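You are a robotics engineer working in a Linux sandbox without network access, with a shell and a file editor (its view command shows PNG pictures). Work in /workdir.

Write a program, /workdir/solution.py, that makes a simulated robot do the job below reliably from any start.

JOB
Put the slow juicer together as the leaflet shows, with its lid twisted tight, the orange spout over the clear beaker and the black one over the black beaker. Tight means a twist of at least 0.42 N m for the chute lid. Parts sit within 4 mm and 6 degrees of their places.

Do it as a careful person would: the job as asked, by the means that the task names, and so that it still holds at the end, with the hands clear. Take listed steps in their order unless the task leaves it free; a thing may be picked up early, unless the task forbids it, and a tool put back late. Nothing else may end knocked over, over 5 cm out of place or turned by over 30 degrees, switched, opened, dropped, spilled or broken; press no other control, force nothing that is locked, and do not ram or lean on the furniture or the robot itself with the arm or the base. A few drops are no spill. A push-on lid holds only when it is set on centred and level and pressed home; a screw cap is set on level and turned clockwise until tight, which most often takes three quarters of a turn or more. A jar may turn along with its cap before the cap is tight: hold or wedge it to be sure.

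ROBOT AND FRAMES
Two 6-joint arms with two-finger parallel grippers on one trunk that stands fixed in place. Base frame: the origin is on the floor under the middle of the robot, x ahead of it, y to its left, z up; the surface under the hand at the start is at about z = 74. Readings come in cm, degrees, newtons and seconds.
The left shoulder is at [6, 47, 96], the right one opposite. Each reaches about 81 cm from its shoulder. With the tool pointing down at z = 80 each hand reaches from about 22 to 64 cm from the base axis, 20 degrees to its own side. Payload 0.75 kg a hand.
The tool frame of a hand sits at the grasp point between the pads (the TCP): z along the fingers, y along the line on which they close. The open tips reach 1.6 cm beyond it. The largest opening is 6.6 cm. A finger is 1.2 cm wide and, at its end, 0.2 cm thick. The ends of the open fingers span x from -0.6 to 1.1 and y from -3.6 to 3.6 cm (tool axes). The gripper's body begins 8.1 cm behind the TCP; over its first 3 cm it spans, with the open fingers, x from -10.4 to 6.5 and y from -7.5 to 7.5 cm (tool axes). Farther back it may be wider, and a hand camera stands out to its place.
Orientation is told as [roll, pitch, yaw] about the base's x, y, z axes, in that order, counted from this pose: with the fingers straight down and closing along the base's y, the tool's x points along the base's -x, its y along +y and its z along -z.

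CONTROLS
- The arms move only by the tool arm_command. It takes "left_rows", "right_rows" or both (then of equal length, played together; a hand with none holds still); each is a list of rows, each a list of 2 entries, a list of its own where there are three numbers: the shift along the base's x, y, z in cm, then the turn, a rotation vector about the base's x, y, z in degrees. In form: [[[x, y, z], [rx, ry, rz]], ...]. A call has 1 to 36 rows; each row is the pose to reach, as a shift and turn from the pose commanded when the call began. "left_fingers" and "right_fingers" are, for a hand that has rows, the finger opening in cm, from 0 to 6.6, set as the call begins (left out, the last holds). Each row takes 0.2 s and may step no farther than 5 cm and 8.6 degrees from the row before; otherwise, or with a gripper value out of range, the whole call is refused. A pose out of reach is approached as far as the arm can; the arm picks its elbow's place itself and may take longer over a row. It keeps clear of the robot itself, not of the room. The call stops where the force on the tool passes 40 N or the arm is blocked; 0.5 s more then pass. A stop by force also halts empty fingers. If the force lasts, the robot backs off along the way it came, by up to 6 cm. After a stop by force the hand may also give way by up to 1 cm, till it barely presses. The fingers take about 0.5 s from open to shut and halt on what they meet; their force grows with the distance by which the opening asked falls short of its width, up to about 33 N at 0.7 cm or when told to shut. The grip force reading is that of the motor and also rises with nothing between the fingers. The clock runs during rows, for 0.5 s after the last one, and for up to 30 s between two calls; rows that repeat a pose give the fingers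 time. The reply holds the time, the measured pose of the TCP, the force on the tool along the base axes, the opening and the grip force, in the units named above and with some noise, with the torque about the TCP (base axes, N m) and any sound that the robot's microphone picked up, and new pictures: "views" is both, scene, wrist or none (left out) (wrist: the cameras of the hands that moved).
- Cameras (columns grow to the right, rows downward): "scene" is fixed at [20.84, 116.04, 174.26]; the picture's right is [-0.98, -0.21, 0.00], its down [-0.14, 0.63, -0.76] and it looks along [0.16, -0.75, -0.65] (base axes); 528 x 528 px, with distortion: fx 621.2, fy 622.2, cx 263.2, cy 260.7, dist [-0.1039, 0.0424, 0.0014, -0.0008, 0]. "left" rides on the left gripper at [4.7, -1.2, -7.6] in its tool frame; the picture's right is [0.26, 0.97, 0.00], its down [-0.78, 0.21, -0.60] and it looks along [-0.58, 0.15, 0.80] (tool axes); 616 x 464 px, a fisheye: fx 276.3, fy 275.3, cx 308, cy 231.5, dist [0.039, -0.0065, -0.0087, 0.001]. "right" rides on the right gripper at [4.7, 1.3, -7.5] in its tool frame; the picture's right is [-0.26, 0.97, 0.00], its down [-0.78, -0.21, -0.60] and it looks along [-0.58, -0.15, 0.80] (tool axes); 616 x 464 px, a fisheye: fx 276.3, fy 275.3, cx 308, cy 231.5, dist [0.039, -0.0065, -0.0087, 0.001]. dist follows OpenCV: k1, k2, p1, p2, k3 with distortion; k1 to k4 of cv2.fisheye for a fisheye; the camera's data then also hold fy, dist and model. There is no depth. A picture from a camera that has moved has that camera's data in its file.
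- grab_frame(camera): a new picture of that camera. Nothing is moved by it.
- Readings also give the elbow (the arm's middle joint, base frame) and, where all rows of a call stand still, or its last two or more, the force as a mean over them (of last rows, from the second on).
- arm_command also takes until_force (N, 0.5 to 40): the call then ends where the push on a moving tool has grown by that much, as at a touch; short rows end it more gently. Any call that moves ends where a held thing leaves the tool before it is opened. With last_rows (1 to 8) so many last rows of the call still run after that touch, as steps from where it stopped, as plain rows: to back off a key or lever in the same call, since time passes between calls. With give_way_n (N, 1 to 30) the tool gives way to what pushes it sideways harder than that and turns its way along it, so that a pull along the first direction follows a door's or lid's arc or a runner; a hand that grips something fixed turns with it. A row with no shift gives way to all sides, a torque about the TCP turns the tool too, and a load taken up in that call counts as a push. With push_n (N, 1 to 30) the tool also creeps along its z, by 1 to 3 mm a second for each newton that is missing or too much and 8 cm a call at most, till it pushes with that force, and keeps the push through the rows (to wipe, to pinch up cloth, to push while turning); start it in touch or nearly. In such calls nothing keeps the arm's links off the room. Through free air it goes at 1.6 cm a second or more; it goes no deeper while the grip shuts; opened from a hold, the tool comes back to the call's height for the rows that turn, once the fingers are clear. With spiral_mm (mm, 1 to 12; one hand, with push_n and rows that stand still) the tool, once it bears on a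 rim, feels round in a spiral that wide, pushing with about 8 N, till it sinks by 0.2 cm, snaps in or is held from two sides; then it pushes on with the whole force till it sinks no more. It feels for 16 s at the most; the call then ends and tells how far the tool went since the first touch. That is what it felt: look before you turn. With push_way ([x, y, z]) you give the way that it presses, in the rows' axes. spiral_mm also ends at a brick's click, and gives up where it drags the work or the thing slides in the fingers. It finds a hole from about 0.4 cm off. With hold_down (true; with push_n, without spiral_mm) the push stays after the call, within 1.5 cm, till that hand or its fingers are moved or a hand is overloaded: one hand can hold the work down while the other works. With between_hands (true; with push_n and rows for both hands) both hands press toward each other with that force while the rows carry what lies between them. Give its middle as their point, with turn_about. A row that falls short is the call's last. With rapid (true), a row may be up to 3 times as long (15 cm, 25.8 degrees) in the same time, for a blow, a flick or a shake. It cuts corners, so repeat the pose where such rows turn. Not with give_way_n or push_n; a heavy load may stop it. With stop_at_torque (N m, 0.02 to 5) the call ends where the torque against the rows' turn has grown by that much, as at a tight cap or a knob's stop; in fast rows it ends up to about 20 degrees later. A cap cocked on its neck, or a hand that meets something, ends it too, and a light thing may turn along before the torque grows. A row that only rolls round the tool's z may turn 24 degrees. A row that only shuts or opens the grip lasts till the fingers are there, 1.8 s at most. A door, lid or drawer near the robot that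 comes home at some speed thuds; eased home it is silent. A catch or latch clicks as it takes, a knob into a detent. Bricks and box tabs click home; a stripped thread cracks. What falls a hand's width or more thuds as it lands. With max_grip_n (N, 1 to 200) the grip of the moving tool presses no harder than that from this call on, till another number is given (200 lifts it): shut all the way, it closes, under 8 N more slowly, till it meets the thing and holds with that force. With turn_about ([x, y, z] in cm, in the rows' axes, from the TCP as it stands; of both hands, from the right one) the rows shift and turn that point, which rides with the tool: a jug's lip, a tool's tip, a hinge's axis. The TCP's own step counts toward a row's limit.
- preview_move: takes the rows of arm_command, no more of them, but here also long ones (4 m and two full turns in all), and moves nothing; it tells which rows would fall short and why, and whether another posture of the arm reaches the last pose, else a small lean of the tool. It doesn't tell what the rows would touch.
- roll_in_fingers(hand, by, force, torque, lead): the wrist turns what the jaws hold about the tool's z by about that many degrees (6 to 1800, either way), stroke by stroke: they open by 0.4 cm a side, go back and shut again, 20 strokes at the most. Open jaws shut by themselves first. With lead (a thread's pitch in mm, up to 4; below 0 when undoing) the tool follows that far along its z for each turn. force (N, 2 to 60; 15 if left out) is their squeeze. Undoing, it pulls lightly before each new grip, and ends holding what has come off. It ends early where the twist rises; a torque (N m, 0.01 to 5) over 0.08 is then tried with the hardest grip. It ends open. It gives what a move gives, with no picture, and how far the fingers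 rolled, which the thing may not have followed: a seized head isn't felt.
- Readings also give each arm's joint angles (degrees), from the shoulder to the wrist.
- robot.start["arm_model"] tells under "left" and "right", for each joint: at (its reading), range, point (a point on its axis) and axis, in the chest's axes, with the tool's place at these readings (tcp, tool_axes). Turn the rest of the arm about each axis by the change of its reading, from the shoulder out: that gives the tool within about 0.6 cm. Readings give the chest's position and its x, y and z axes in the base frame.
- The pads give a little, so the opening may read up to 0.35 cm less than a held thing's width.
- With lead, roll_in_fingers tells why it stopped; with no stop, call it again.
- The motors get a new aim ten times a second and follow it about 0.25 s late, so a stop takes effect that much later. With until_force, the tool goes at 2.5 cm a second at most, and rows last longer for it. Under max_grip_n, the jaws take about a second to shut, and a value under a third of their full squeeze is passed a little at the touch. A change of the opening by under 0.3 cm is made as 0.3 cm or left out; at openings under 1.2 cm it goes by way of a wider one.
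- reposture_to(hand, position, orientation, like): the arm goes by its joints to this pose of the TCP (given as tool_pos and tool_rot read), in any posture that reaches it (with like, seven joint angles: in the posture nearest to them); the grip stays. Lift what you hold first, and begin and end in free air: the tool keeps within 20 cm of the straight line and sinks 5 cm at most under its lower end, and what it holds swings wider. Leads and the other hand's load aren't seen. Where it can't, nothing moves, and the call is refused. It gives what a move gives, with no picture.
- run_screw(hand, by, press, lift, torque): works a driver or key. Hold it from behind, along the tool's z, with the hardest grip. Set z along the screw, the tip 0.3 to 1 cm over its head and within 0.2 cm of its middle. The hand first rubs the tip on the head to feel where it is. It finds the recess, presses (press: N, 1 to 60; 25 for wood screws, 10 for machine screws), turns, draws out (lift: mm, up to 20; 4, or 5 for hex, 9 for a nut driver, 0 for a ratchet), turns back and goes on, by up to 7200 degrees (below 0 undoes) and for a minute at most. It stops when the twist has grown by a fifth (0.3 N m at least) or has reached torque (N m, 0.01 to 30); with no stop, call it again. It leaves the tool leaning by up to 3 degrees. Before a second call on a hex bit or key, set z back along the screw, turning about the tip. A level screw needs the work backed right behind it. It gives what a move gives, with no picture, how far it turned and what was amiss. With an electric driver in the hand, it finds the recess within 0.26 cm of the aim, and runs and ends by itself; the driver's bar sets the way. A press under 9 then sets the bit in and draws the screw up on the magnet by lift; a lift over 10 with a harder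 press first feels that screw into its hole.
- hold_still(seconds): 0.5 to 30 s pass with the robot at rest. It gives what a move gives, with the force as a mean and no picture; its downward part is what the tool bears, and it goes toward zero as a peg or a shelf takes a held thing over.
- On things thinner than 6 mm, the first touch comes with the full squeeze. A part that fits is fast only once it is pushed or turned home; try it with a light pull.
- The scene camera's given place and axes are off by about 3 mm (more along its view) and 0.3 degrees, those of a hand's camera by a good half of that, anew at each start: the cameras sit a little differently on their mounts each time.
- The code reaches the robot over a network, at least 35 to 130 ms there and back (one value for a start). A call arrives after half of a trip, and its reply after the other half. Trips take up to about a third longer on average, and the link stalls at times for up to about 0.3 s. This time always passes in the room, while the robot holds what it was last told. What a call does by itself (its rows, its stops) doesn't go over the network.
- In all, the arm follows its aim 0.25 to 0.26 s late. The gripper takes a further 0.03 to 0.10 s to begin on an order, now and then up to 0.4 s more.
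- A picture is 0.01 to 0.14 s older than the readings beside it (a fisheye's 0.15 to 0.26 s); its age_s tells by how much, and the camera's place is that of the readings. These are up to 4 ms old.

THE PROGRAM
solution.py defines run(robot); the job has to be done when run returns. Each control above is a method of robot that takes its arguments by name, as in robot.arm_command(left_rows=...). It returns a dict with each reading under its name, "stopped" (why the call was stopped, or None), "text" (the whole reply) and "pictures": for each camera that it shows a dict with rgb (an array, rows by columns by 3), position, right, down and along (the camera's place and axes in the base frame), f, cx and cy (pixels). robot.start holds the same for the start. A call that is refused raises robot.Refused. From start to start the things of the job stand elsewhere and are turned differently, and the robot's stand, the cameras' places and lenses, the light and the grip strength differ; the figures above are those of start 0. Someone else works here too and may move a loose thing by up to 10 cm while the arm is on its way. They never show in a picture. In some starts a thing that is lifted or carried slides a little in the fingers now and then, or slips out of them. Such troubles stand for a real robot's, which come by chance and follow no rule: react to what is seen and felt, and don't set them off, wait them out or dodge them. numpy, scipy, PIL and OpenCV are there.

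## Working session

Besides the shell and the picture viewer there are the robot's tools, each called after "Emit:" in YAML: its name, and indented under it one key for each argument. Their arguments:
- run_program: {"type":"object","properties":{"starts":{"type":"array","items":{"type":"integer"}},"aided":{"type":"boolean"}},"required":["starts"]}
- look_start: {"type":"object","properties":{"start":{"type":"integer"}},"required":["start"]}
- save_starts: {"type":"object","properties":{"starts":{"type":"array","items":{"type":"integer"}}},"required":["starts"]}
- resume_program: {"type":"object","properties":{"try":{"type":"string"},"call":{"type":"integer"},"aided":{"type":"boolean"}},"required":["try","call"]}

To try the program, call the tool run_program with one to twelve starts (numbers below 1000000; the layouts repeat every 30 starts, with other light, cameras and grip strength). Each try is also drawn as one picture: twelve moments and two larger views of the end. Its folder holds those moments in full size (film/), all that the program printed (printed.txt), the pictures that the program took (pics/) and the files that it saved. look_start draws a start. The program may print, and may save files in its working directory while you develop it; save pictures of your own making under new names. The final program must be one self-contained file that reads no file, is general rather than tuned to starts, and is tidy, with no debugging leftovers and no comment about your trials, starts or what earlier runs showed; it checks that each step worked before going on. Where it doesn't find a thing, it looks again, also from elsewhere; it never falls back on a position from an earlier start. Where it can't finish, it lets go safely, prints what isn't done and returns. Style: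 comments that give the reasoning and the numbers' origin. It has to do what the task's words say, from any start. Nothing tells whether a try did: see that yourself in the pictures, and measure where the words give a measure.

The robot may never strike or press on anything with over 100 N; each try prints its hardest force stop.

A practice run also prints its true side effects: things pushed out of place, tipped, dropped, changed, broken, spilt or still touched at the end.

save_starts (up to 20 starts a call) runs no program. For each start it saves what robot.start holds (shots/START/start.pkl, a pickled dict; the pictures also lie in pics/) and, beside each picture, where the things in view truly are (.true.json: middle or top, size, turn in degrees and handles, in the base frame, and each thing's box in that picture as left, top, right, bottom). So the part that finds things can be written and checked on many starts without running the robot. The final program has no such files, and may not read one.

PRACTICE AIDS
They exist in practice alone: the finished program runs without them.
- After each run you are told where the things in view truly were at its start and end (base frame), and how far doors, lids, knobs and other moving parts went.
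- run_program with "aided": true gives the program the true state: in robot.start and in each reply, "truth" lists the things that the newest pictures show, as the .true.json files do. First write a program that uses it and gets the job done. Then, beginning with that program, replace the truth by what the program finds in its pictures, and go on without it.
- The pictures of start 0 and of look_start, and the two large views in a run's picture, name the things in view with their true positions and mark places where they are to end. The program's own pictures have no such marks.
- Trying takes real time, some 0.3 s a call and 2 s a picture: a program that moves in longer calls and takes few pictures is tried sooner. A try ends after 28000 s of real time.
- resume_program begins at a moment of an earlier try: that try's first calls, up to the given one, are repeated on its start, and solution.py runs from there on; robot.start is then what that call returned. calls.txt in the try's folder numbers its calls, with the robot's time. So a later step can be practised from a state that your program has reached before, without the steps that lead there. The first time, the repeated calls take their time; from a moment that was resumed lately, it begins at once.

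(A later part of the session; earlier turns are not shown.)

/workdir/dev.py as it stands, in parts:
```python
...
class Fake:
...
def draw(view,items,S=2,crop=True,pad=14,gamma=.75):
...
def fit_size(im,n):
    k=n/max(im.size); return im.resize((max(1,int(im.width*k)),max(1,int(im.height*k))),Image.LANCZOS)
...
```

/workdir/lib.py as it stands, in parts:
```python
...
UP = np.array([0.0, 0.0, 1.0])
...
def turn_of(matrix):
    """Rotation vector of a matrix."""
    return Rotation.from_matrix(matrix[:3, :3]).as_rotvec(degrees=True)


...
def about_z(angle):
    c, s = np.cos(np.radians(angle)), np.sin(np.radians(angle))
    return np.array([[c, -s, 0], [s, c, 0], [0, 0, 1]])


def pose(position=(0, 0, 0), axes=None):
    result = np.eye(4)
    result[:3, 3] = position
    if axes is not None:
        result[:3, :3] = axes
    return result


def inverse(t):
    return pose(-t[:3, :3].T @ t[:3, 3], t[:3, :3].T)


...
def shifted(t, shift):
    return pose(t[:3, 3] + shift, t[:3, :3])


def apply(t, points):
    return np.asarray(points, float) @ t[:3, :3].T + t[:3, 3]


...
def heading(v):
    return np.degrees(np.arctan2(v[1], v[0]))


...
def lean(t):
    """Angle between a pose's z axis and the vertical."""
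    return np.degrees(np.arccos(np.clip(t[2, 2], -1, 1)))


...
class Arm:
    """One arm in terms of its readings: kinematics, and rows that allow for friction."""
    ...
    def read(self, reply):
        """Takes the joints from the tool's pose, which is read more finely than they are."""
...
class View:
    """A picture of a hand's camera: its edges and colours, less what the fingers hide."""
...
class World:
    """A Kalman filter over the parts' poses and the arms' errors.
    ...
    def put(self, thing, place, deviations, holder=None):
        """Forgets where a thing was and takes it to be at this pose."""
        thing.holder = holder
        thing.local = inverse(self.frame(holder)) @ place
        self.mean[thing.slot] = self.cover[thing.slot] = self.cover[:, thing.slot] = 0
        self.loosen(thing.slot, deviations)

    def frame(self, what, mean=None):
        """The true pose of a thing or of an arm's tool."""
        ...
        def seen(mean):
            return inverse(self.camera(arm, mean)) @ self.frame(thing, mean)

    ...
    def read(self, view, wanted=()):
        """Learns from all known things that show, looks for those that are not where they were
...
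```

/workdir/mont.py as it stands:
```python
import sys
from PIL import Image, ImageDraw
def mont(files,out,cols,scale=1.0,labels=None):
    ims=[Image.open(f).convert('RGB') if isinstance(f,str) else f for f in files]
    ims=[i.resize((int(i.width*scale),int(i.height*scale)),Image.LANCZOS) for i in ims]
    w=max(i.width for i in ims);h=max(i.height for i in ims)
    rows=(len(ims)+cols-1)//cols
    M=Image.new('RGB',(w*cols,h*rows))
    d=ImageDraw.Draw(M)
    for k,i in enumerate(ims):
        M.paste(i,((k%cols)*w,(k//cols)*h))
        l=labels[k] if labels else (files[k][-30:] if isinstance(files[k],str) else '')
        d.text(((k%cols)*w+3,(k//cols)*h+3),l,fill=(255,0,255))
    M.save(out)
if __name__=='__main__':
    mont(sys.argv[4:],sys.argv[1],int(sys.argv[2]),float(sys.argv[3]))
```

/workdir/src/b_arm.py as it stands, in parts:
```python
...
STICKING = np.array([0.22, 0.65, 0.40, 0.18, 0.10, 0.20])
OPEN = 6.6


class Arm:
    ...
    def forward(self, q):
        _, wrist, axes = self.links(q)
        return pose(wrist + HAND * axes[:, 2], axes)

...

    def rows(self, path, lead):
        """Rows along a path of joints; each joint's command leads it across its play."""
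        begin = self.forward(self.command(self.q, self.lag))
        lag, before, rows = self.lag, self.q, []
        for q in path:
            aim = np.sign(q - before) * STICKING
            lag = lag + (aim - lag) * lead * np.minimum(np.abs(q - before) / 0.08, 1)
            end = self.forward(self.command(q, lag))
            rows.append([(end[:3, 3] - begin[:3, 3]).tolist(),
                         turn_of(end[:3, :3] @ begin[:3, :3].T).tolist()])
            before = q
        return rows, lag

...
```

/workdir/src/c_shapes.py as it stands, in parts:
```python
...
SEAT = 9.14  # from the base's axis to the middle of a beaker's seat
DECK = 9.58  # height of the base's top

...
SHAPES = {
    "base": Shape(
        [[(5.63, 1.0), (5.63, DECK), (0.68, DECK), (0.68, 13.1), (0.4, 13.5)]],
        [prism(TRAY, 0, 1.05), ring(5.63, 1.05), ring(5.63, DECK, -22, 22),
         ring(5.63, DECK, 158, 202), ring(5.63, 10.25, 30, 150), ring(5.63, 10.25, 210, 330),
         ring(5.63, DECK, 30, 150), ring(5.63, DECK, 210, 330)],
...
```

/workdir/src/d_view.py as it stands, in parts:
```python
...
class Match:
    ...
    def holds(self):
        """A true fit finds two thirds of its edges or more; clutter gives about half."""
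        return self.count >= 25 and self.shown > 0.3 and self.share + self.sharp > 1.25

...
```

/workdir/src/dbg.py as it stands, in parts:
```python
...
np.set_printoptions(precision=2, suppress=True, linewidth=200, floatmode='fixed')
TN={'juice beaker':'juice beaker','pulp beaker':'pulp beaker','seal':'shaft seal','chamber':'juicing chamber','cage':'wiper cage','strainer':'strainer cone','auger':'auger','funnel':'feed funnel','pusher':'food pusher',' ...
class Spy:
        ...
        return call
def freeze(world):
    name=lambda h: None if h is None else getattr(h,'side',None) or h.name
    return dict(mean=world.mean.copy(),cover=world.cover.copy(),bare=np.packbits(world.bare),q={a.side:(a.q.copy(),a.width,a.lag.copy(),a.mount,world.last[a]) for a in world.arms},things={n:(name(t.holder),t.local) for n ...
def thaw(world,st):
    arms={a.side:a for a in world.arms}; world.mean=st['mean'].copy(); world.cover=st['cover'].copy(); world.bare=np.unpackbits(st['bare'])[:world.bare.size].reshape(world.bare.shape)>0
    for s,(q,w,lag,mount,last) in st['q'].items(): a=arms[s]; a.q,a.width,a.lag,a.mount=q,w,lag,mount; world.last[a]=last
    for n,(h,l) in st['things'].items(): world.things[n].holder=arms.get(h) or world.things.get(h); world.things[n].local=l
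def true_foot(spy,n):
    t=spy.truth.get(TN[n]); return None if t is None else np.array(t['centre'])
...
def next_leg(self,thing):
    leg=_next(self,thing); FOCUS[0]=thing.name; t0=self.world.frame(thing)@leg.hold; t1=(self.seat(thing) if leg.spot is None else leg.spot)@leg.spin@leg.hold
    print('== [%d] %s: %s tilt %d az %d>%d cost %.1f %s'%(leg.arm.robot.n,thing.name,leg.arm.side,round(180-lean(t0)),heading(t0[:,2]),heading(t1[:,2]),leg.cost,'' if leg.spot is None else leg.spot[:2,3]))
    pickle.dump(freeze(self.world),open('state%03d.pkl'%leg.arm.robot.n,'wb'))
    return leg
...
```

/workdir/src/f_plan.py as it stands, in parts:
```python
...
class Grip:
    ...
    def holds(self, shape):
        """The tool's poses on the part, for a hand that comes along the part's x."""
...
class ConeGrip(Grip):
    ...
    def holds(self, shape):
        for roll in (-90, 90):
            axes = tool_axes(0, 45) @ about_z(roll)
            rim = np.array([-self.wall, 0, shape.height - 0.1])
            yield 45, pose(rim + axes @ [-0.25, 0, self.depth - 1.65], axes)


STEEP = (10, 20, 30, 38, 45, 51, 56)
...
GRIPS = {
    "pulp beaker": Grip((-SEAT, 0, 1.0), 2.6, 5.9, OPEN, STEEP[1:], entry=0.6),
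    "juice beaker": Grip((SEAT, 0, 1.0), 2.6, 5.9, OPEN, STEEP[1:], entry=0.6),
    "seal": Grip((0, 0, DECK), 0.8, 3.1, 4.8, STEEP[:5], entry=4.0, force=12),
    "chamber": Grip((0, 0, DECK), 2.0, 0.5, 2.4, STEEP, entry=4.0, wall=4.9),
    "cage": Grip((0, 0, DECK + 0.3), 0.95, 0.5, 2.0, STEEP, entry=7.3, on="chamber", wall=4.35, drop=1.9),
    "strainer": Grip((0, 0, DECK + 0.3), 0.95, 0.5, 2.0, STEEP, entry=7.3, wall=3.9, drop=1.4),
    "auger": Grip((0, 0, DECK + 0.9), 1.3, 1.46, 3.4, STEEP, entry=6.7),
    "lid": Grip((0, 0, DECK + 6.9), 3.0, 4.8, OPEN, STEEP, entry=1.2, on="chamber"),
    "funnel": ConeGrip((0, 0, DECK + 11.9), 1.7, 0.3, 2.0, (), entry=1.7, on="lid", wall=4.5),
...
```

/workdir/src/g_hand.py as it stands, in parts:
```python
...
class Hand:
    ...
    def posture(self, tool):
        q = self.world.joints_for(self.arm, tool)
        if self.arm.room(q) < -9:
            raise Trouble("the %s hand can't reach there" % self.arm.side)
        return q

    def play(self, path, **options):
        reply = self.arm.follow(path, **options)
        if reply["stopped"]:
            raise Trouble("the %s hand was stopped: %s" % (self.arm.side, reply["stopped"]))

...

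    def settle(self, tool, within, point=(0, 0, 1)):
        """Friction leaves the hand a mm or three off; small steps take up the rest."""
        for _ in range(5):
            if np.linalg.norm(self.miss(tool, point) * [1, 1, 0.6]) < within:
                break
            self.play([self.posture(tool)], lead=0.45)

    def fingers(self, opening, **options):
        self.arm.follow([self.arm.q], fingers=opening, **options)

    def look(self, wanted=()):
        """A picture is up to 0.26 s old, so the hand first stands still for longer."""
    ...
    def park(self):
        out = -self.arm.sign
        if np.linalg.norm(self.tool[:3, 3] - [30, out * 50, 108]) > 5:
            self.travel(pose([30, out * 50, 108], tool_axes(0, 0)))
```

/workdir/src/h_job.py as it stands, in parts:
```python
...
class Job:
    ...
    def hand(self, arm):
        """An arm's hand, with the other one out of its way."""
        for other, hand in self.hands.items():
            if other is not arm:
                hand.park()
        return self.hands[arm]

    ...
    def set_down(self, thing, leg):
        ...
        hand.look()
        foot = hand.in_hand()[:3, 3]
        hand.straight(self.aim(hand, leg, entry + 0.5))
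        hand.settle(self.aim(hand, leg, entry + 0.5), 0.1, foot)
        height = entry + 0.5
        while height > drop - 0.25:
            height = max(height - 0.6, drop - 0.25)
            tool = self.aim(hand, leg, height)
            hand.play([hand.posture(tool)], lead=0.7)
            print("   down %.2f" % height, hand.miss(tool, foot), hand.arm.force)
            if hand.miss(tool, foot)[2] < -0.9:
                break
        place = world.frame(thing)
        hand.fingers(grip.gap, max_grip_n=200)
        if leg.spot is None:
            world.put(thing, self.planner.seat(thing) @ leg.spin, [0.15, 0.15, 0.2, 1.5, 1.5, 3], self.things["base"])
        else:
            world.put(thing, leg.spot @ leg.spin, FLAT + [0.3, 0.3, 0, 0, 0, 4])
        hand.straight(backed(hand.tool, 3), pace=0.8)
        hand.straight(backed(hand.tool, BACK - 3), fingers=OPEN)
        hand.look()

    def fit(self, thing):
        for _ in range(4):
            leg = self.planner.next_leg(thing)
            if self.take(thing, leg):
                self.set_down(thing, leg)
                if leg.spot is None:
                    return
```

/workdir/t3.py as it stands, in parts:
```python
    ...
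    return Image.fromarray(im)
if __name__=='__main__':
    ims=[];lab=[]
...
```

```bash
cd /workdir; head -110 runs/010_start30/printed.txt | cut -c1-190; sed -n '36,48p' runs/010_start30/calls.txt
```

```text
  [3] t8 look l:
  [6] t13 look l:base84/88
  [9] t17 look l:
  [12] t22 look l:base95/94
  [15] t26 look r:base80/83
  [18] t31 look r:base85/87
  [21] t35 look r:base92/91
  [24] t39 look r:base86/84
== [24] pulp beaker: left tilt 20 az 59>-71 cost 1.5 
  [28] t47 look l:pulp94/96 | rel [-9.93 23.25  3.29] lean 0.0 err [-0.13  0.15 -0.06] truelean 0
  [31] t50 look l:pulp95/98 | rel [-9.90 23.23  3.29] lean 0.0 err [-0.10  0.13 -0.06] truelean 0
  [36] t56 look l:pulp97/91 | rel [-9.97 23.28  6.36] lean 0.8 err [-0.17  0.18  0.11] truelean 0 w5.76
  [39] t62 look l:base94/90 pulp91/93 | rel [ 0.07 10.47  7.92] lean 0.1 err [0.07 0.17 0.07] truelean 0 w5.76
  [42] t65 look l:base89/86 pulp93/99 | rel [0.17 9.24 6.12] lean 0.4 err [0.07 0.14 0.07] truelean 0 w5.76
   down 0.50 [-0.07 -0.01 -0.31] [-3.60  5.30  6.10]
   down -0.10 [-0.21  0.32 -0.96] [-3.80  4.60 14.80]
  [50] t73 look l:base94/93 pulp94/96 | rel [0.19 9.16 4.34] lean 0.9 err [ 0.09 -0.14 -0.21] truelean 0
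== [50] juice beaker: right tilt 20 az -89>68 cost 1.6 
  [54] t83 look r:juic96/89 | rel [ -4.21 -36.29   3.28] lean 0.0 err [-0.21 -0.29 -0.07] truelean 0
  [57] t86 look r:juic97/98 | rel [ -4.23 -36.29   3.27] lean 0.0 err [-0.23 -0.29 -0.08] truelean 0
  [62] t92 look r:juic97/94 | rel [ -4.28 -36.21   6.43] lean 0.2 err [-0.18 -0.21 -0.02] truelean 0 w5.70
  [65] t100 look r:base79/82 juic100/99 | rel [ -0.27 -10.92   7.83] lean 0.9 err [-0.07 -0.12 -0.02] truelean 1 w5.70
  [68] t103 look r:base83/82 juic100/100 | rel [-0.32 -9.06  6.07] lean 0.4 err [-0.02 -0.06  0.02] truelean 0 w5.70
   down 0.50 [-0.24 -0.28 -0.40] [0.70 1.80 2.50]
   down -0.10 [-0.30 -0.28 -0.92] [-4.60 -3.40 10.50]
  [78] t112 look r:base81/81 juic100/98 | rel [-0.04 -9.20  4.44] lean 0.3 err [-0.04 -0.10 -0.11] truelean 0
== [78] seal: left tilt 30 az 49>-20 cost 2.4 
  [82] t122 look l:seal87/91 | rel [-4.70 39.06  0.47] lean 0.0 err [-0.10  0.26 -0.08] truelean 0
  [85] t125 look l:seal82/94 | rel [-4.65 39.09  0.46] lean 0.0 err [-0.05  0.29 -0.09] truelean 0
  [90] t131 look l:seal67/60 | rel [-4.55 39.34  3.48] lean 1.0 err [-0.05  0.54 -0.07] truelean 1 w2.67
  [93] t136 look l:base85/85 pulp93/94 juic97/94 seal78/74 | rel [-2.03  0.44 16.99] lean 1.1 err [ 0.27  0.04 -0.16] truelean 1 w2.67
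  [96] t139 look l:base82/82 pulp99/95 juic98/94 seal84/73 | rel [ 0.23 -0.11 15.20] lean 0.7 err [ 0.43 -0.11 -0.35] truelean 0 w2.67
   down 3.90 [0.04 0.08 0.02] [ 1.30 -0.70  2.80]
   down 3.30 [-0.13  0.03 -0.20] [-1.90  3.90  4.50]
   down 2.70 [-0.31  0.03 -0.61] [0.00 1.10 6.00]
   down 2.10 [-0.42  0.09 -0.43] [ 5.50 -6.30  8.50]
   down 1.50 [-0.45  0.08 -0.89] [ 7.30 -7.80 12.60]
   down 0.90 [-0.14 -0.07  0.58] [ 4.10 -1.60  5.70]
   down 0.30 [-0.14 -0.08  0.00] [ 8.40 -7.50  3.40]
   down -0.25 [-0.16 -0.07 -0.04] [ 7.60 -5.70  9.00]
  [106] NOTE left hand out of reach, approached as far as the arm can row 1 (row 1: the arm can't take that pose from this posture; short by 0.0 cm and 4.0 degrees)
  [110] t154 look l:base79/82 pulp99/95 juic100/98 seal91/93 | rel [ 0.02 -0.04  9.98] lean 0.1 err [ 0.02 -0.04 -0.07] truelean 0
== [110] chamber: left tilt 30 az 41>-40 cost 0.8 
  [113] t159 look l:cham82/82 | rel [ 5.47 29.16  3.74] lean 0.1 err [-0.13  0.26 -0.01] truelean 0 yaw -5.9/-5.0
  [116] t162 look l:cham83/84 | rel [ 5.44 29.14  3.74] lean 0.1 err [-0.16  0.24 -0.01] truelean 0 yaw -5.7/-5.0
  [122] t168 look l:cham85/83 | rel [ 5.36 29.77  6.44] lean 1.8 err [-0.14  0.27  0.09] truelean 2 yaw -10.3/-10.0 w0.27
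  [125] t174 look l:pulp97/90 juic96/95 cham84/82 | rel [-1.61  0.98 20.67] lean 0.8 err [-0.01 -0.02  0.12] truelean 1 yaw -90.4/-90.0 w0.27
  [128] t177 look l:juic94/94 cham84/83 | rel [-0.06  0.04 18.49] lean 0.5 err [-0.06  0.04  0.14] truelean 1 yaw -90.6/-90.0 w0.27
   down 3.90 [-0.07  0.21 -0.36] [ 10.70 -15.10  -1.00]
   down 3.30 [-0.06 -0.01  0.21] [ 10.80 -17.20  -0.90]
   down 2.70 [ 0.13 -0.23 -0.58] [-7.40  9.80 -3.80]
   down 2.10 [-0.07  0.05 -0.64] [ 1.40 -1.80  2.40]
   down 1.50 [-0.04 -0.21  0.37] [-2.70  4.00  0.50]
   down 0.90 [ 0.01 -0.05  0.56] [  7.80 -11.40   0.00]
   down 0.30 [ 0.04 -0.04  0.17] [ 10.20 -15.20  -0.20]
   down -0.25 [-0.12  0.14 -0.32] [  8.50 -11.80   4.60]
  [147] t194 look l:base83/82 cham87/84 pulp74/71 juic85/80 | rel [-0.01 -0.08 13.38] lean 0.7 err [-0.11  0.02  0.13] truelean 0 yaw -88.3/-90.0
== [147] cage: right tilt 20 az -29>59 cost 0.8 
  [151] t205 look r:cage76/77 | rel [  3.41 -23.48   3.17] lean 0.2 err [ 0.11 -0.38 -0.08] truelean 0
  [154] t207 look r:cage68/76 | rel [  3.39 -23.45   3.17] lean 0.2 err [ 0.09 -0.35 -0.08] truelean 0
  [159] t213 look r:cage74/70 | rel [  3.64 -23.59   6.05] lean 1.2 err [ 0.04 -0.39  0.00] truelean 0 w0.27
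  [162] t219 look r:base84/81 cham83/76 pulp89/75 cage69/67 | rel [-0.45 -1.20 23.56] lean 0.9 err [ 0.15 -0.00  0.11] truelean 2 w0.27
  [165] t222 look r:base79/84 cham82/77 pulp81/74 cage69/66 | rel [ 0.20 -0.10 21.61] lean 0.2 err [0.10 0.00 0.16] truelean 1 w0.27
   down 7.20 [ 0.04 -0.20 -0.50] [2.10 3.10 3.30]
   down 6.60 [-0.06  0.06  0.29] [1.20 2.90 1.20]
   down 6.00 [-0.03  0.14 -0.30] [-1.10 -1.40 -1.60]
   down 5.40 [-0.04  0.10  0.40] [11.60 12.80  1.70]
   down 4.80 [-0.13  0.11  0.19] [13.00 13.30  1.90]
   down 4.20 [-0.11 -0.04 -0.02] [11.90 12.80  0.90]
   down 3.60 [0.07 0.02 0.02] [7.60 6.00 2.20]
   down 3.00 [ 0.14  0.04 -0.10] [5.10 5.10 2.60]
   down 2.40 [ 0.09  0.05 -0.14] [1.50 0.80 3.10]
   down 1.80 [0.12 0.01 0.11] [1.20 2.50 3.50]
   down 1.65 [0.17 0.02 0.20] [-7.10 -7.70 -1.10]
  [187] t242 look r:base80/75 cham87/85 cage93/91 pulp85/79 juic75/72 seal83/95 | rel [-0.04 -0.02 13.15] lean 1.3 err [ 0.26 -0.02  0.00] truelean 0
== [187] strainer: right tilt 20 az -49>69 cost 0.8 
  [190] t249 look r:stra77/82 | rel [  7.10 -37.33   3.39] lean 0.1 err [ 0.20 -0.33 -0.06] truelean 0
  [193] t252 look r:stra83/91 | rel [  7.07 -37.35   3.39] lean 0.1 err [ 0.17 -0.35 -0.06] truelean 0
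  [199] t258 look r:stra92/95 | rel [  7.17 -37.74   5.98] lean 1.8 err [ 0.17 -0.24  0.03] truelean 2 w0.36
  [202] t265 look r:base83/78 cham86/86 pulp86/80 seal96/93 stra85/89 | rel [-0.29 -1.26 24.10] lean 0.8 err [ 0.01 -0.26  0.35] truelean 1 w0.36
  [205] t268 look r:base78/75 cham91/90 cage78/76 pulp89/71 seal85/90 stra84/91 | rel [-0.10 -0.19 21.74] lean 0.6 err [-0.00 -0.19  0.39] truelean 1 w0.36
   down 7.20 [0.19 0.11 0.23] [12.70 14.70  1.50]
   down 6.60 [0.23 0.20 0.57] [12.10 14.00  1.60]
   down 6.00 [ 0.10  0.21 -0.04] [-6.90 -6.10 -4.50]
   down 5.40 [-0.08 -0.04 -0.00] [5.50 7.10 2.10]
   down 4.80 [ 0.07 -0.06 -0.27] [3.60 4.30 1.20]
   down 4.20 [-0.09 -0.06 -0.19] [1.50 3.00 1.90]
   down 3.60 [-0.00  0.08  0.11] [3.30 3.00 1.70]
   down 3.00 [-0.01  0.09  0.04] [2.70 3.30 3.10]
   down 2.40 [0.02 0.14 0.19] [1.70 3.00 2.80]
   down 1.80 [0.07 0.23 0.15] [-0.90 -0.10  1.30]
   down 1.20 [0.05 0.02 0.07] [-0.70 -1.80  1.30]
   down 1.15 [0.13 0.06 0.16] [5.00 4.40 1.10]
  [228] t289 look r:base78/76 cham85/82 stra74/83 pulp78/63 juic73/67 | rel [-0.05  0.02 13.37] lean 0.1 err [0.15 0.02 0.02] truelean 0
== [228] auger: right tilt 30 az -60>39 cost 1.2 
  [231] t296 look r:juic92/85 auge73/65 | rel [-16.89 -17.94   3.84] lean 0.1 err [-0.09 -0.24 -0.01] truelean 0
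  [234] t299 look r:juic91/80 auge66/62 | rel [-17.07 -17.92   3.85] lean 0.1 err [-0.27 -0.22 -0.00] truelean 0
  [239] t304 look r:juic94/92 | rel [-17.15 -17.91   6.83] lean 0.4 err [-0.35 -0.21 -0.02] truelean 0 w1.47
Traceback (most recent call last):
  File "solution.py", line 1331, in run
    job.fit(job.things[n])
    ~~~~~~~^^^^^^^^^^^^^^^
  File "solution.py", line 1272, in fit
    self.set_down(thing, leg)
    ~~~~~~~~~~~~~^^^^^^^^^^^^
  File "solution.py", line 1241, in set_down
36 55.6 s grab_frame
37 61.1 s arm_command
38 62.3 s hold_still
39 62.4 s grab_frame
40 63.8 s arm_command
41 64.9 s hold_still
42 65.0 s grab_frame
43 66.1 s arm_command
44 66.9 s arm_command
45 67.9 s arm_command
46 68.9 s arm_command
47 70.5 s arm_command
48 71.9 s arm_command
```

View /workdir/runs/010_start30/film.png

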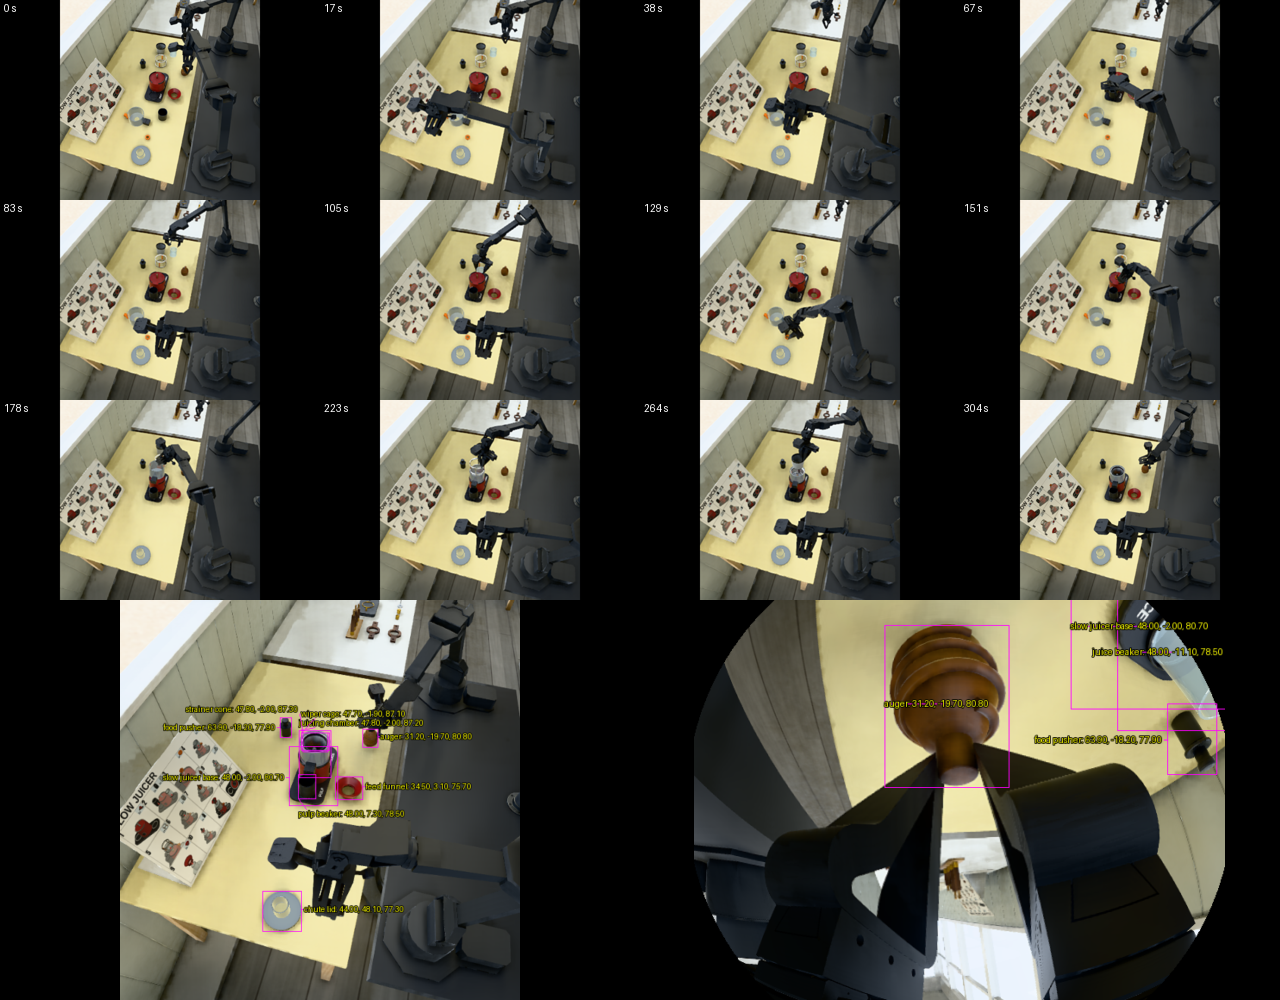

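```bash
cd /workdir; cat > replay.py <<'EOF'
from dev import *
import lib
_src=open('src/dbg.py').read(); exec(_src[_src.index('def freeze'):_src.index('def true_foot')])
_st=pickle.load(open('shots/0/start.pkl','rb'))
def load(f):
    L=pickle.load(open(f,'rb')); arms=[Arm(Fake(_st),s) for s in('left','right')]; W=World(arms); thaw(W,L['state'])
    a=arms[L['side']=='right']; v=View(L['picture'],a); return L,W,a,v
def show(f,names=None,crop=True,size=390,S=2):
    L,W,a,v=load(f); ms=[]; lab=f[-7:-4]
    orig=W.match; seen={}
    def match(view,th,*k,**kw): seen[th]=orig(view,th,*k,**kw); return seen[th]
    W.match=match; fits=W.read(v,[W.things[n] for n in L['wanted']])
    for th,m in seen.items():
        if (names and th.name in names) or (not names and (th.name==L['focus'] or (not crop and m.count>10))):
            m=fits.get(th,m); ms.append(m); lab+=' %s%.0f/%.0f%s'%(th.name[:4],100*m.share,100*m.sharp,'' if th in fits else '!')
    im=draw(v,ms,S=S,crop=crop,pad=25)
    if not crop: im=im.crop((40*S,130*S,576*S,464*S))
    return fit_size(im,size),lab
if __name__=='__main__':
    d=glob.glob('runs/%s*'%sys.argv[1])[0]; out=[]
    for a in sys.argv[2:]:
        n=int(a.rstrip('f')); out.append(show('%s/look%03d.pkl'%(d,n),crop=not a.endswith('f'),size=520 if any(x.endswith('f') for x in sys.argv[2:]) else 380))
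    mont([o[0] for o in out],'v/a.png',3 if out[0][0].width>400 else 4,1,labels=[o[1] for o in out])
EOF
rm -f v/a.png; python replay.py 010_start30 85f 96f 128f 165f 205f 228f 234f 239f 42f
```

```text
(no output)
```

View /workdir/v/a.png

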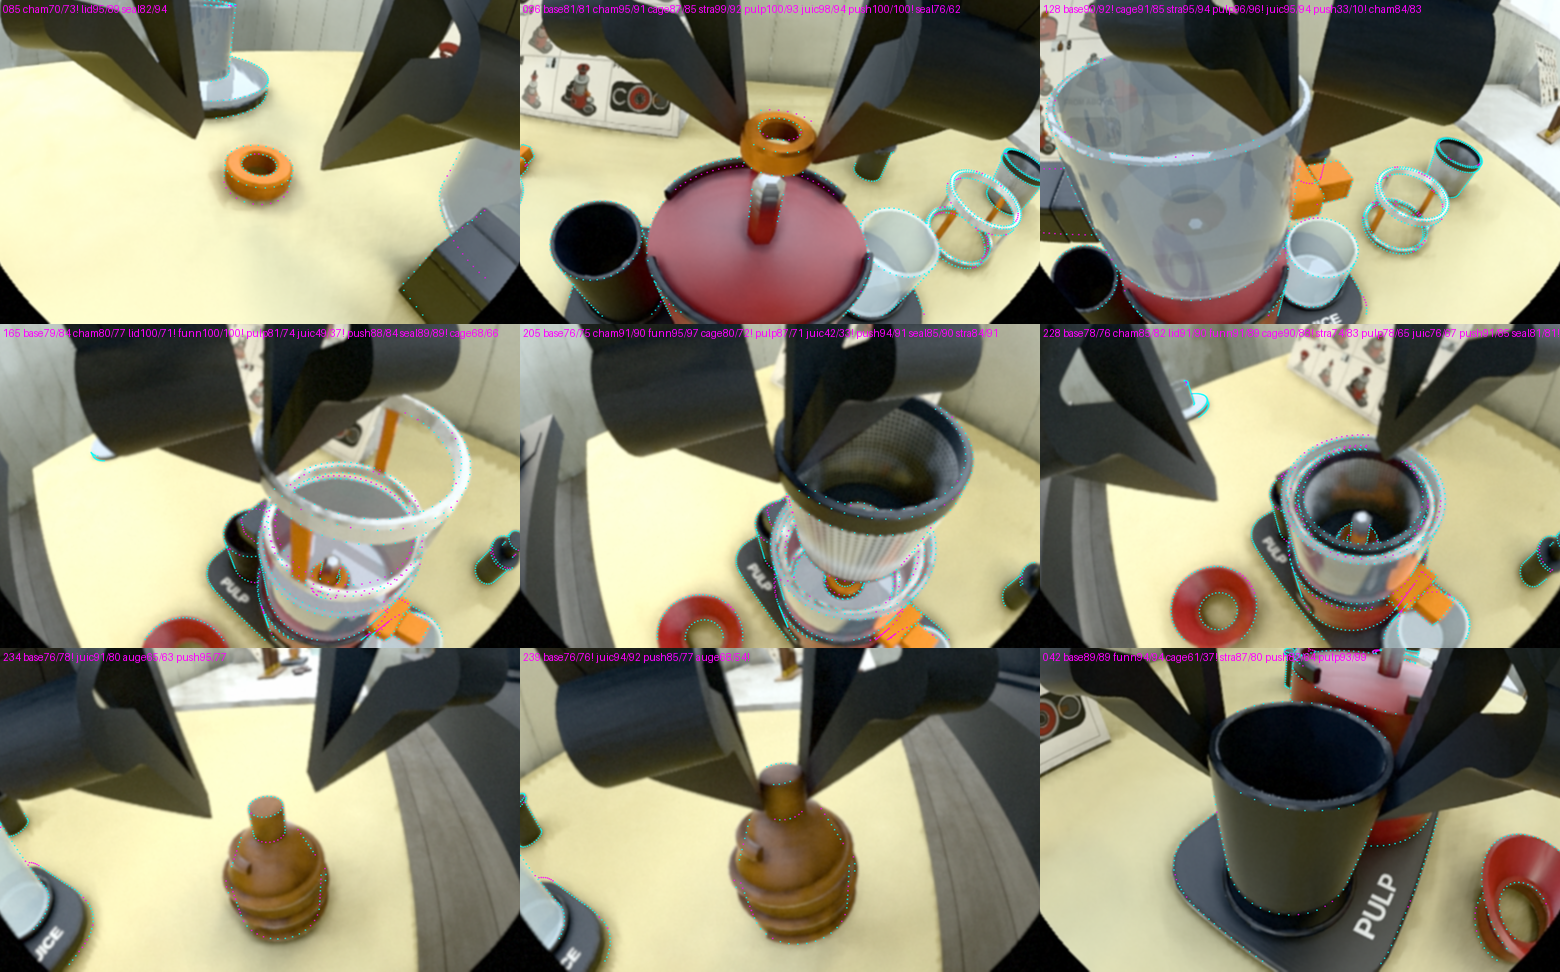

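```bash
cd /workdir; python - <<'EOF'
s=open('src/b_arm.py').read()
s=s.replace('''    def rows(self, path, lead):''','''    def short_step(self, goal, point):
        """Joints that bring a point of the tool to where it is at the goal's joints. A joint
        that has to cross its play lands badly, so others stand in for it where they can."""
        def at(q):
            tool = self.forward(q)
            return np.r_[apply(tool, point), turn_of(tool[:3, :3] @ end[:3, :3].T)] / MATTERS

        end = self.forward(goal)
        want = at(goal) - at(self.q)
        rates = np.transpose([at(goal + small) - at(goal) for small in 0.1 * np.eye(6)]) / 0.1
        best = (np.inf, goal)
        for used in itertools.product((0, 1), repeat=6):
            moves = rates * used
            step = np.linalg.solve(moves.T @ moves + 0.05 * np.eye(6), moves.T @ want)
            doubt = (0.25 * abs(np.sign(step) * STICKING - self.lag)
                     + 0.15 * np.minimum(abs(step), 0.6))
            error = ((moves @ step - want) ** 2).sum() + ((moves * doubt) ** 2).sum()
            best = min(best, (error, self.q + step), key=lambda pair: pair[0])
        return best[1]

    def rows(self, path, lead):''')
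s=s.replace("OPEN = 6.6\n","MATTERS = np.array([0.07, 0.07, 0.25, 0.7, 0.7, 1.2])  # errors of a pose that weigh alike\nOPEN = 6.6\n")
s=s.replace("np.minimum(np.abs(q - before) / 0.08, 1)","np.minimum(np.abs(q - before) / 0.03, 1)")
open('src/b_arm.py','w').write(s)
s=open('src/g_hand.py').read()
s=s.replace("""            self.play([self.posture(tool)], lead=0.45)
""","""            self.step(tool, point)
""").replace("""    def settle(self, tool, within""","""    def step(self, tool, point):
        self.play([self.arm.short_step(self.posture(tool), point)], lead=0.85)

    def settle(self, tool, within""").replace("[1, 1, 0.6]","[1, 1, 0.5]")
open('src/g_hand.py','w').write(s)
s=open('src/h_job.py').read()
s=s.replace("hand.play([hand.posture(tool)], lead=0.7)","hand.step(tool, foot)")
s=s.replace("""        place = world.frame(thing)
""","""        if thing.name == "lid" and leg.spot is None:
            self.twist(hand, thing)
""")
open('src/h_job.py','w').write(s)
s=open('src/c_shapes.py').read()
s=s.replace("DECK = 9.58","DECK = 9.5")
open('src/c_shapes.py','w').write(s)
s=open('src/f_plan.py').read()
s=s.replace("SEAT, 0, 1.0)","SEAT, 0, 1.2)").replace("DECK + 0.3)","DECK + 0.4)").replace("entry=4.0, force=12","entry=4.0, force=5").replace("DECK + 6.9), 3.0, 4.8, OPEN, STEEP, entry=1.2","DECK + 6.9), 3.0, 4.8, OPEN, STEEP, entry=1.0")
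open('src/f_plan.py','w').write(s)
s=open('src/d_view.py').read()
s=s.replace("self.share + self.sharp > 1.25","self.share + self.sharp > (1.0 if self.shape is SHAPES['auger'] else 1.25)")
open('src/d_view.py','w').write(s)
s=open('src/dbg.py').read()
s+='''
MOVES=[]
_follow=Arm.follow
def follow(self,path,fingers=None,lead=1.0,**kw):
    q0,l0=self.q.copy(),self.lag.copy(); rows,lag=self.rows(path[:36],lead); r=_follow(self,path,fingers,lead,**kw)
    pickle.dump(dict(n=self.robot.n,side=self.side,q0=q0,lag0=l0,path=np.array(path),lead=lead,lag1=lag,row=rows[-1],q=self.q.copy(),force=self.force,torque=self.torque,width=self.width,grip=r.get(self.side+'_finger_force'),stopped=r['stopped'],short=any('reach' in k for k in r),kw=kw),open('moves.pkl','ab'))
    return r
Arm.follow=follow
def resumed(robot,run,call):
    spy=Spy(robot); now=robot.start; spy.start=pickle.load(open('/workdir/shots/0/start.pkl','rb')); job=Job(spy); spy.n=call
    st=pickle.load(open('/workdir/runs/%s/state%03d.pkl'%(run,call),'rb')); thaw(job.world,st); spy.truth=st.get('truth',{})
    return job
'''
s=s.replace("pickle.dump(freeze(self.world),","pickle.dump(dict(freeze(self.world),truth=leg.arm.robot.truth),")
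open('src/dbg.py','w').write(s)
EOF
cat > src/e5.py <<'EOF'
def twist(self, hand, thing):
    robot=hand.arm.robot; grip=GRIPS['lid']; arm=hand.arm
    hand.look()
    place=pose(self.world.frame(thing)[:3,3])
    tilt=round(180-lean(hand.tool)); hold=min(grip.holds(thing.shape),key=lambda h:abs(h[0]-tilt))[1]
    costs=self.planner.costs(arm,thing,hold,place,True); print(np.round(costs))
    now=heading(hand.tool[:,2]); ok=[a for a in range(-80,81,10) if costs[int(round((now+a)/10))%36]<12]; hi,lo=round(now,-1)+max(ok),round(now,-1)+min(ok); print('range',hi,lo)
    total=0
    for stroke in range(9):
        if stroke:
            hand.fingers(OPEN); self.world.put(thing,place,[.1,.1,.15,1,1,1],self.things['base'])
            hand.play([hand.posture(place@pose(axes=about_z(a))@hold) for a in np.r_[np.arange(now,hi,6.),hi]]); now=hi
            hand.look(); place=pose(self.world.frame(thing)[:3,3]); hand.settle(place@pose(axes=about_z(hi))@hold,.15); hand.fingers(0)
            self.world.put(thing,place,[.1,.1,.15,1,1,1],arm)
        start=hand.tool; first=now
        while now>lo+5:
            to=max(now-15,lo); q=[hand.posture(shifted(place,-.1*UP)@pose(axes=about_z(a-first))@inverse(place)@start) for a in np.linspace(now,to,5)[1:]]
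            r=arm.follow(q,stop_at_torque=0.6); total+=now-to; now=to
            print('  turned',round(total),'lagging %.1f'%(heading(hand.tool[:,2])-to),'z %.2f'%self.world.frame(thing)[2,3],'F',arm.force,'T',arm.torque)
            if r['stopped'] or abs(arm.torque[2])>.9: print(r['text']); hand.look(); return
        hand.look(); print('  chamber',robot.now.get('juicing chamber'),robot.now.get('chute lid'))
Job.twist=twist
def run(robot):
    job=resumed(robot,'010_start30',228)
    for n in ['auger','lid','funnel','pusher']:
        job.fit(job.things[n])
    for h in job.hands.values(): h.park()
EOF
./build.sh src/dbg.py src/e5.py; python - <<'EOF'
import pickle
st=pickle.load(open('/workdir/runs/010_start30/state228.pkl','rb')); st['truth']={t['name']:t for t in pickle.load(open('/workdir/runs/009_start30/log.pkl','rb'))[0]['truth']}; pickle.dump(st,open('/workdir/runs/010_start30/state228.pkl','wb'))
EOF
```

```text
(no output)
```

Emit:
resume_program:
  try: "010_start30"
  call: 228
  aided: true

```text
start 30: the program ran to its end; ended at 609 s after 234 calls; force stops 0; side effects: none; picture: runs/011_start30/film.png
truly, at the start (base frame, cm): juice beaker middle [44.0, -38.0, 77.3], turned 17.0 degrees; pulp beaker middle [38.2, 21.1, 77.3], turned 124.0 degrees; shaft seal middle [43.4, 36.8, 74.5], turned -70.0 degrees; juicing chamber middle [53.6, 26.9, 77.7], turned -5.0 degrees; wiper cage middle [51.3, -25.1, 77.2], turned -90.0 degrees; strainer cone middle [54.9, -39.0, 77.4], turned 152.0 degrees; auger middle [31.2, -19.7, 77.8], turned 73.0 degrees; feed funnel middle [34.5, 3.1, 75.7], turned 175.0 degrees; food pusher middle [63.9, -18.2, 77.9], turned 125.0 degrees; chute lid middle [44.0, 48.1, 77.3], turned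 119.0 degrees; slow juicer base middle [48.0, -2.0, 80.7], turned -90.0 degrees
truly, at the end (base frame, cm): juice beaker middle [47.9, -11.1, 78.5], turned 175.0 degrees; pulp beaker middle [48.1, 7.3, 78.5], turned -3.0 degrees; juicing chamber middle [48.0, -1.9, 87.7], turned -95.0 degrees; feed funnel middle [48.7, -1.4, 97.7], turned -75.0 degrees; food pusher middle [48.7, -1.4, 96.8], turned 177.0 degrees; chute lid middle [48.4, -1.5, 93.9], turned 86.0 degrees
19.67] lean 2.1 err [-0.35 -0.50 -0.28] truelean 5
== [388] funnel: left tilt 45 az -110>0 cost 3.7 
  [392] t514 look l:base86/83 funn85/88 | rel [-13.56   4.98   1.62] lean 0.0 err [-0.06 -0.12 -0.13] truelean 0
  [395] t517 look l:funn89/91 | rel [-13.58   4.75   1.62] lean 0.0 err [-0.08 -0.35 -0.13] truelean 0
  [400] t522 look l:funn86/89 | rel [-13.58   4.57   4.47] lean 2.6 err [-0.08 -0.53 -0.18] truelean 3 w0.27
  [405] t541 look l:base80/71 lid90/89 pulp63/63 juic94/94 funn92/92 | rel [-2.62 -0.08 27.34] lean 0.8 err [-0.12 -0.28 -0.21] truelean 2 w0.27
  [408] t544 look l:base81/82 lid87/88 juic92/89 funn88/88 | rel [ 0.58  0.44 26.01] lean 0.1 err [-0.02 -0.26 -0.24] truelean 1 w0.27
   down 1.60 [0.07 0.07 0.01] [  7.00 -14.50   2.10]
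   down 1.00 [-0.02  0.09 -0.31] [  8.00 -12.60   2.90]
   down 0.40 [-0.15 -0.01 -0.16] [  8.60 -14.20   2.60]
   down -0.20 [-0.16  0.00 -0.73] [ 4.50 -7.70  6.30]
   down -0.25 [-0.11 -0.00 -0.75] [-2.90  7.50  4.80]
  [420] t556 look l:base86/87 lid82/77 funn90/85 pulp78/72 | rel [ 0.58  0.42 23.42] lean 3.1 err [-0.02 -0.28 -0.33] truelean 5
== [420] pusher: right tilt 38 az -10>39 cost 2.3 
  [424] t566 look r:push81/84 | rel [ 16.28 -16.28   3.82] lean 0.1 err [ 0.38 -0.08 -0.13] truelean 0
  [427] t569 look r:push69/73 | rel [ 16.20 -16.31   3.82] lean 0.1 err [ 0.30 -0.11 -0.13] truelean 0
  [432] t575 look r:push70/76 | rel [ 15.99 -16.44   6.35] lean 0.6 err [ 0.19 -0.14  0.00] truelean 0 w2.61
  [435] t581 look r:funn94/94 push74/77 | rel [-1.47 -1.34 31.80] lean 0.7 err [ 0.03 -0.34 -0.05] truelean 1 w2.61
  [438] t584 look r:funn96/94 push85/81 | rel [ 0.38  0.59 30.06] lean 1.7 err [-0.02 -0.31 -0.09] truelean 1 w2.61
   down 6.70 [-0.10 -0.15 -0.27] [2.90 2.40 3.80]
   down 6.10 [-0.01 -0.09 -0.23] [1.20 2.50 3.10]
   down 5.50 [-0.07 -0.01  1.08] [12.50 13.50  2.60]
   down 4.90 [-0.06  0.06  0.14] [ 6.70  6.10 -1.60]
   down 4.30 [-0.04  0.03 -0.04] [11.80 11.80  2.50]
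   down 3.70 [-0.01  0.05 -0.15] [ 9.80 10.50  1.90]
   down 3.10 [0.02 0.06 0.09] [10.80 11.20  1.90]
   down 2.50 [0.06 0.07 0.02] [11.30 12.20  2.40]
   down 1.90 [ 0.09  0.07 -0.01] [ 9.10 10.80  0.90]
   down 1.30 [0.08 0.07 0.38] [ 9.40 11.10  2.20]
   down 0.70 [ 0.04  0.10 -0.23] [-2.40 -1.70 -0.90]
   down 0.10 [-0.07  0.00 -0.74] [-7.30 -8.40  1.50]
   down -0.25 [-0.37 -0.15 -1.02] [-6.60 -7.70  4.50]
  [461] t604 look r:lid90/85 funn78/73 push68/68 | rel [ 0.81  0.53 22.22] lean 2.0 err [ 0.11 -0.07 -0.63] truelean 5
```

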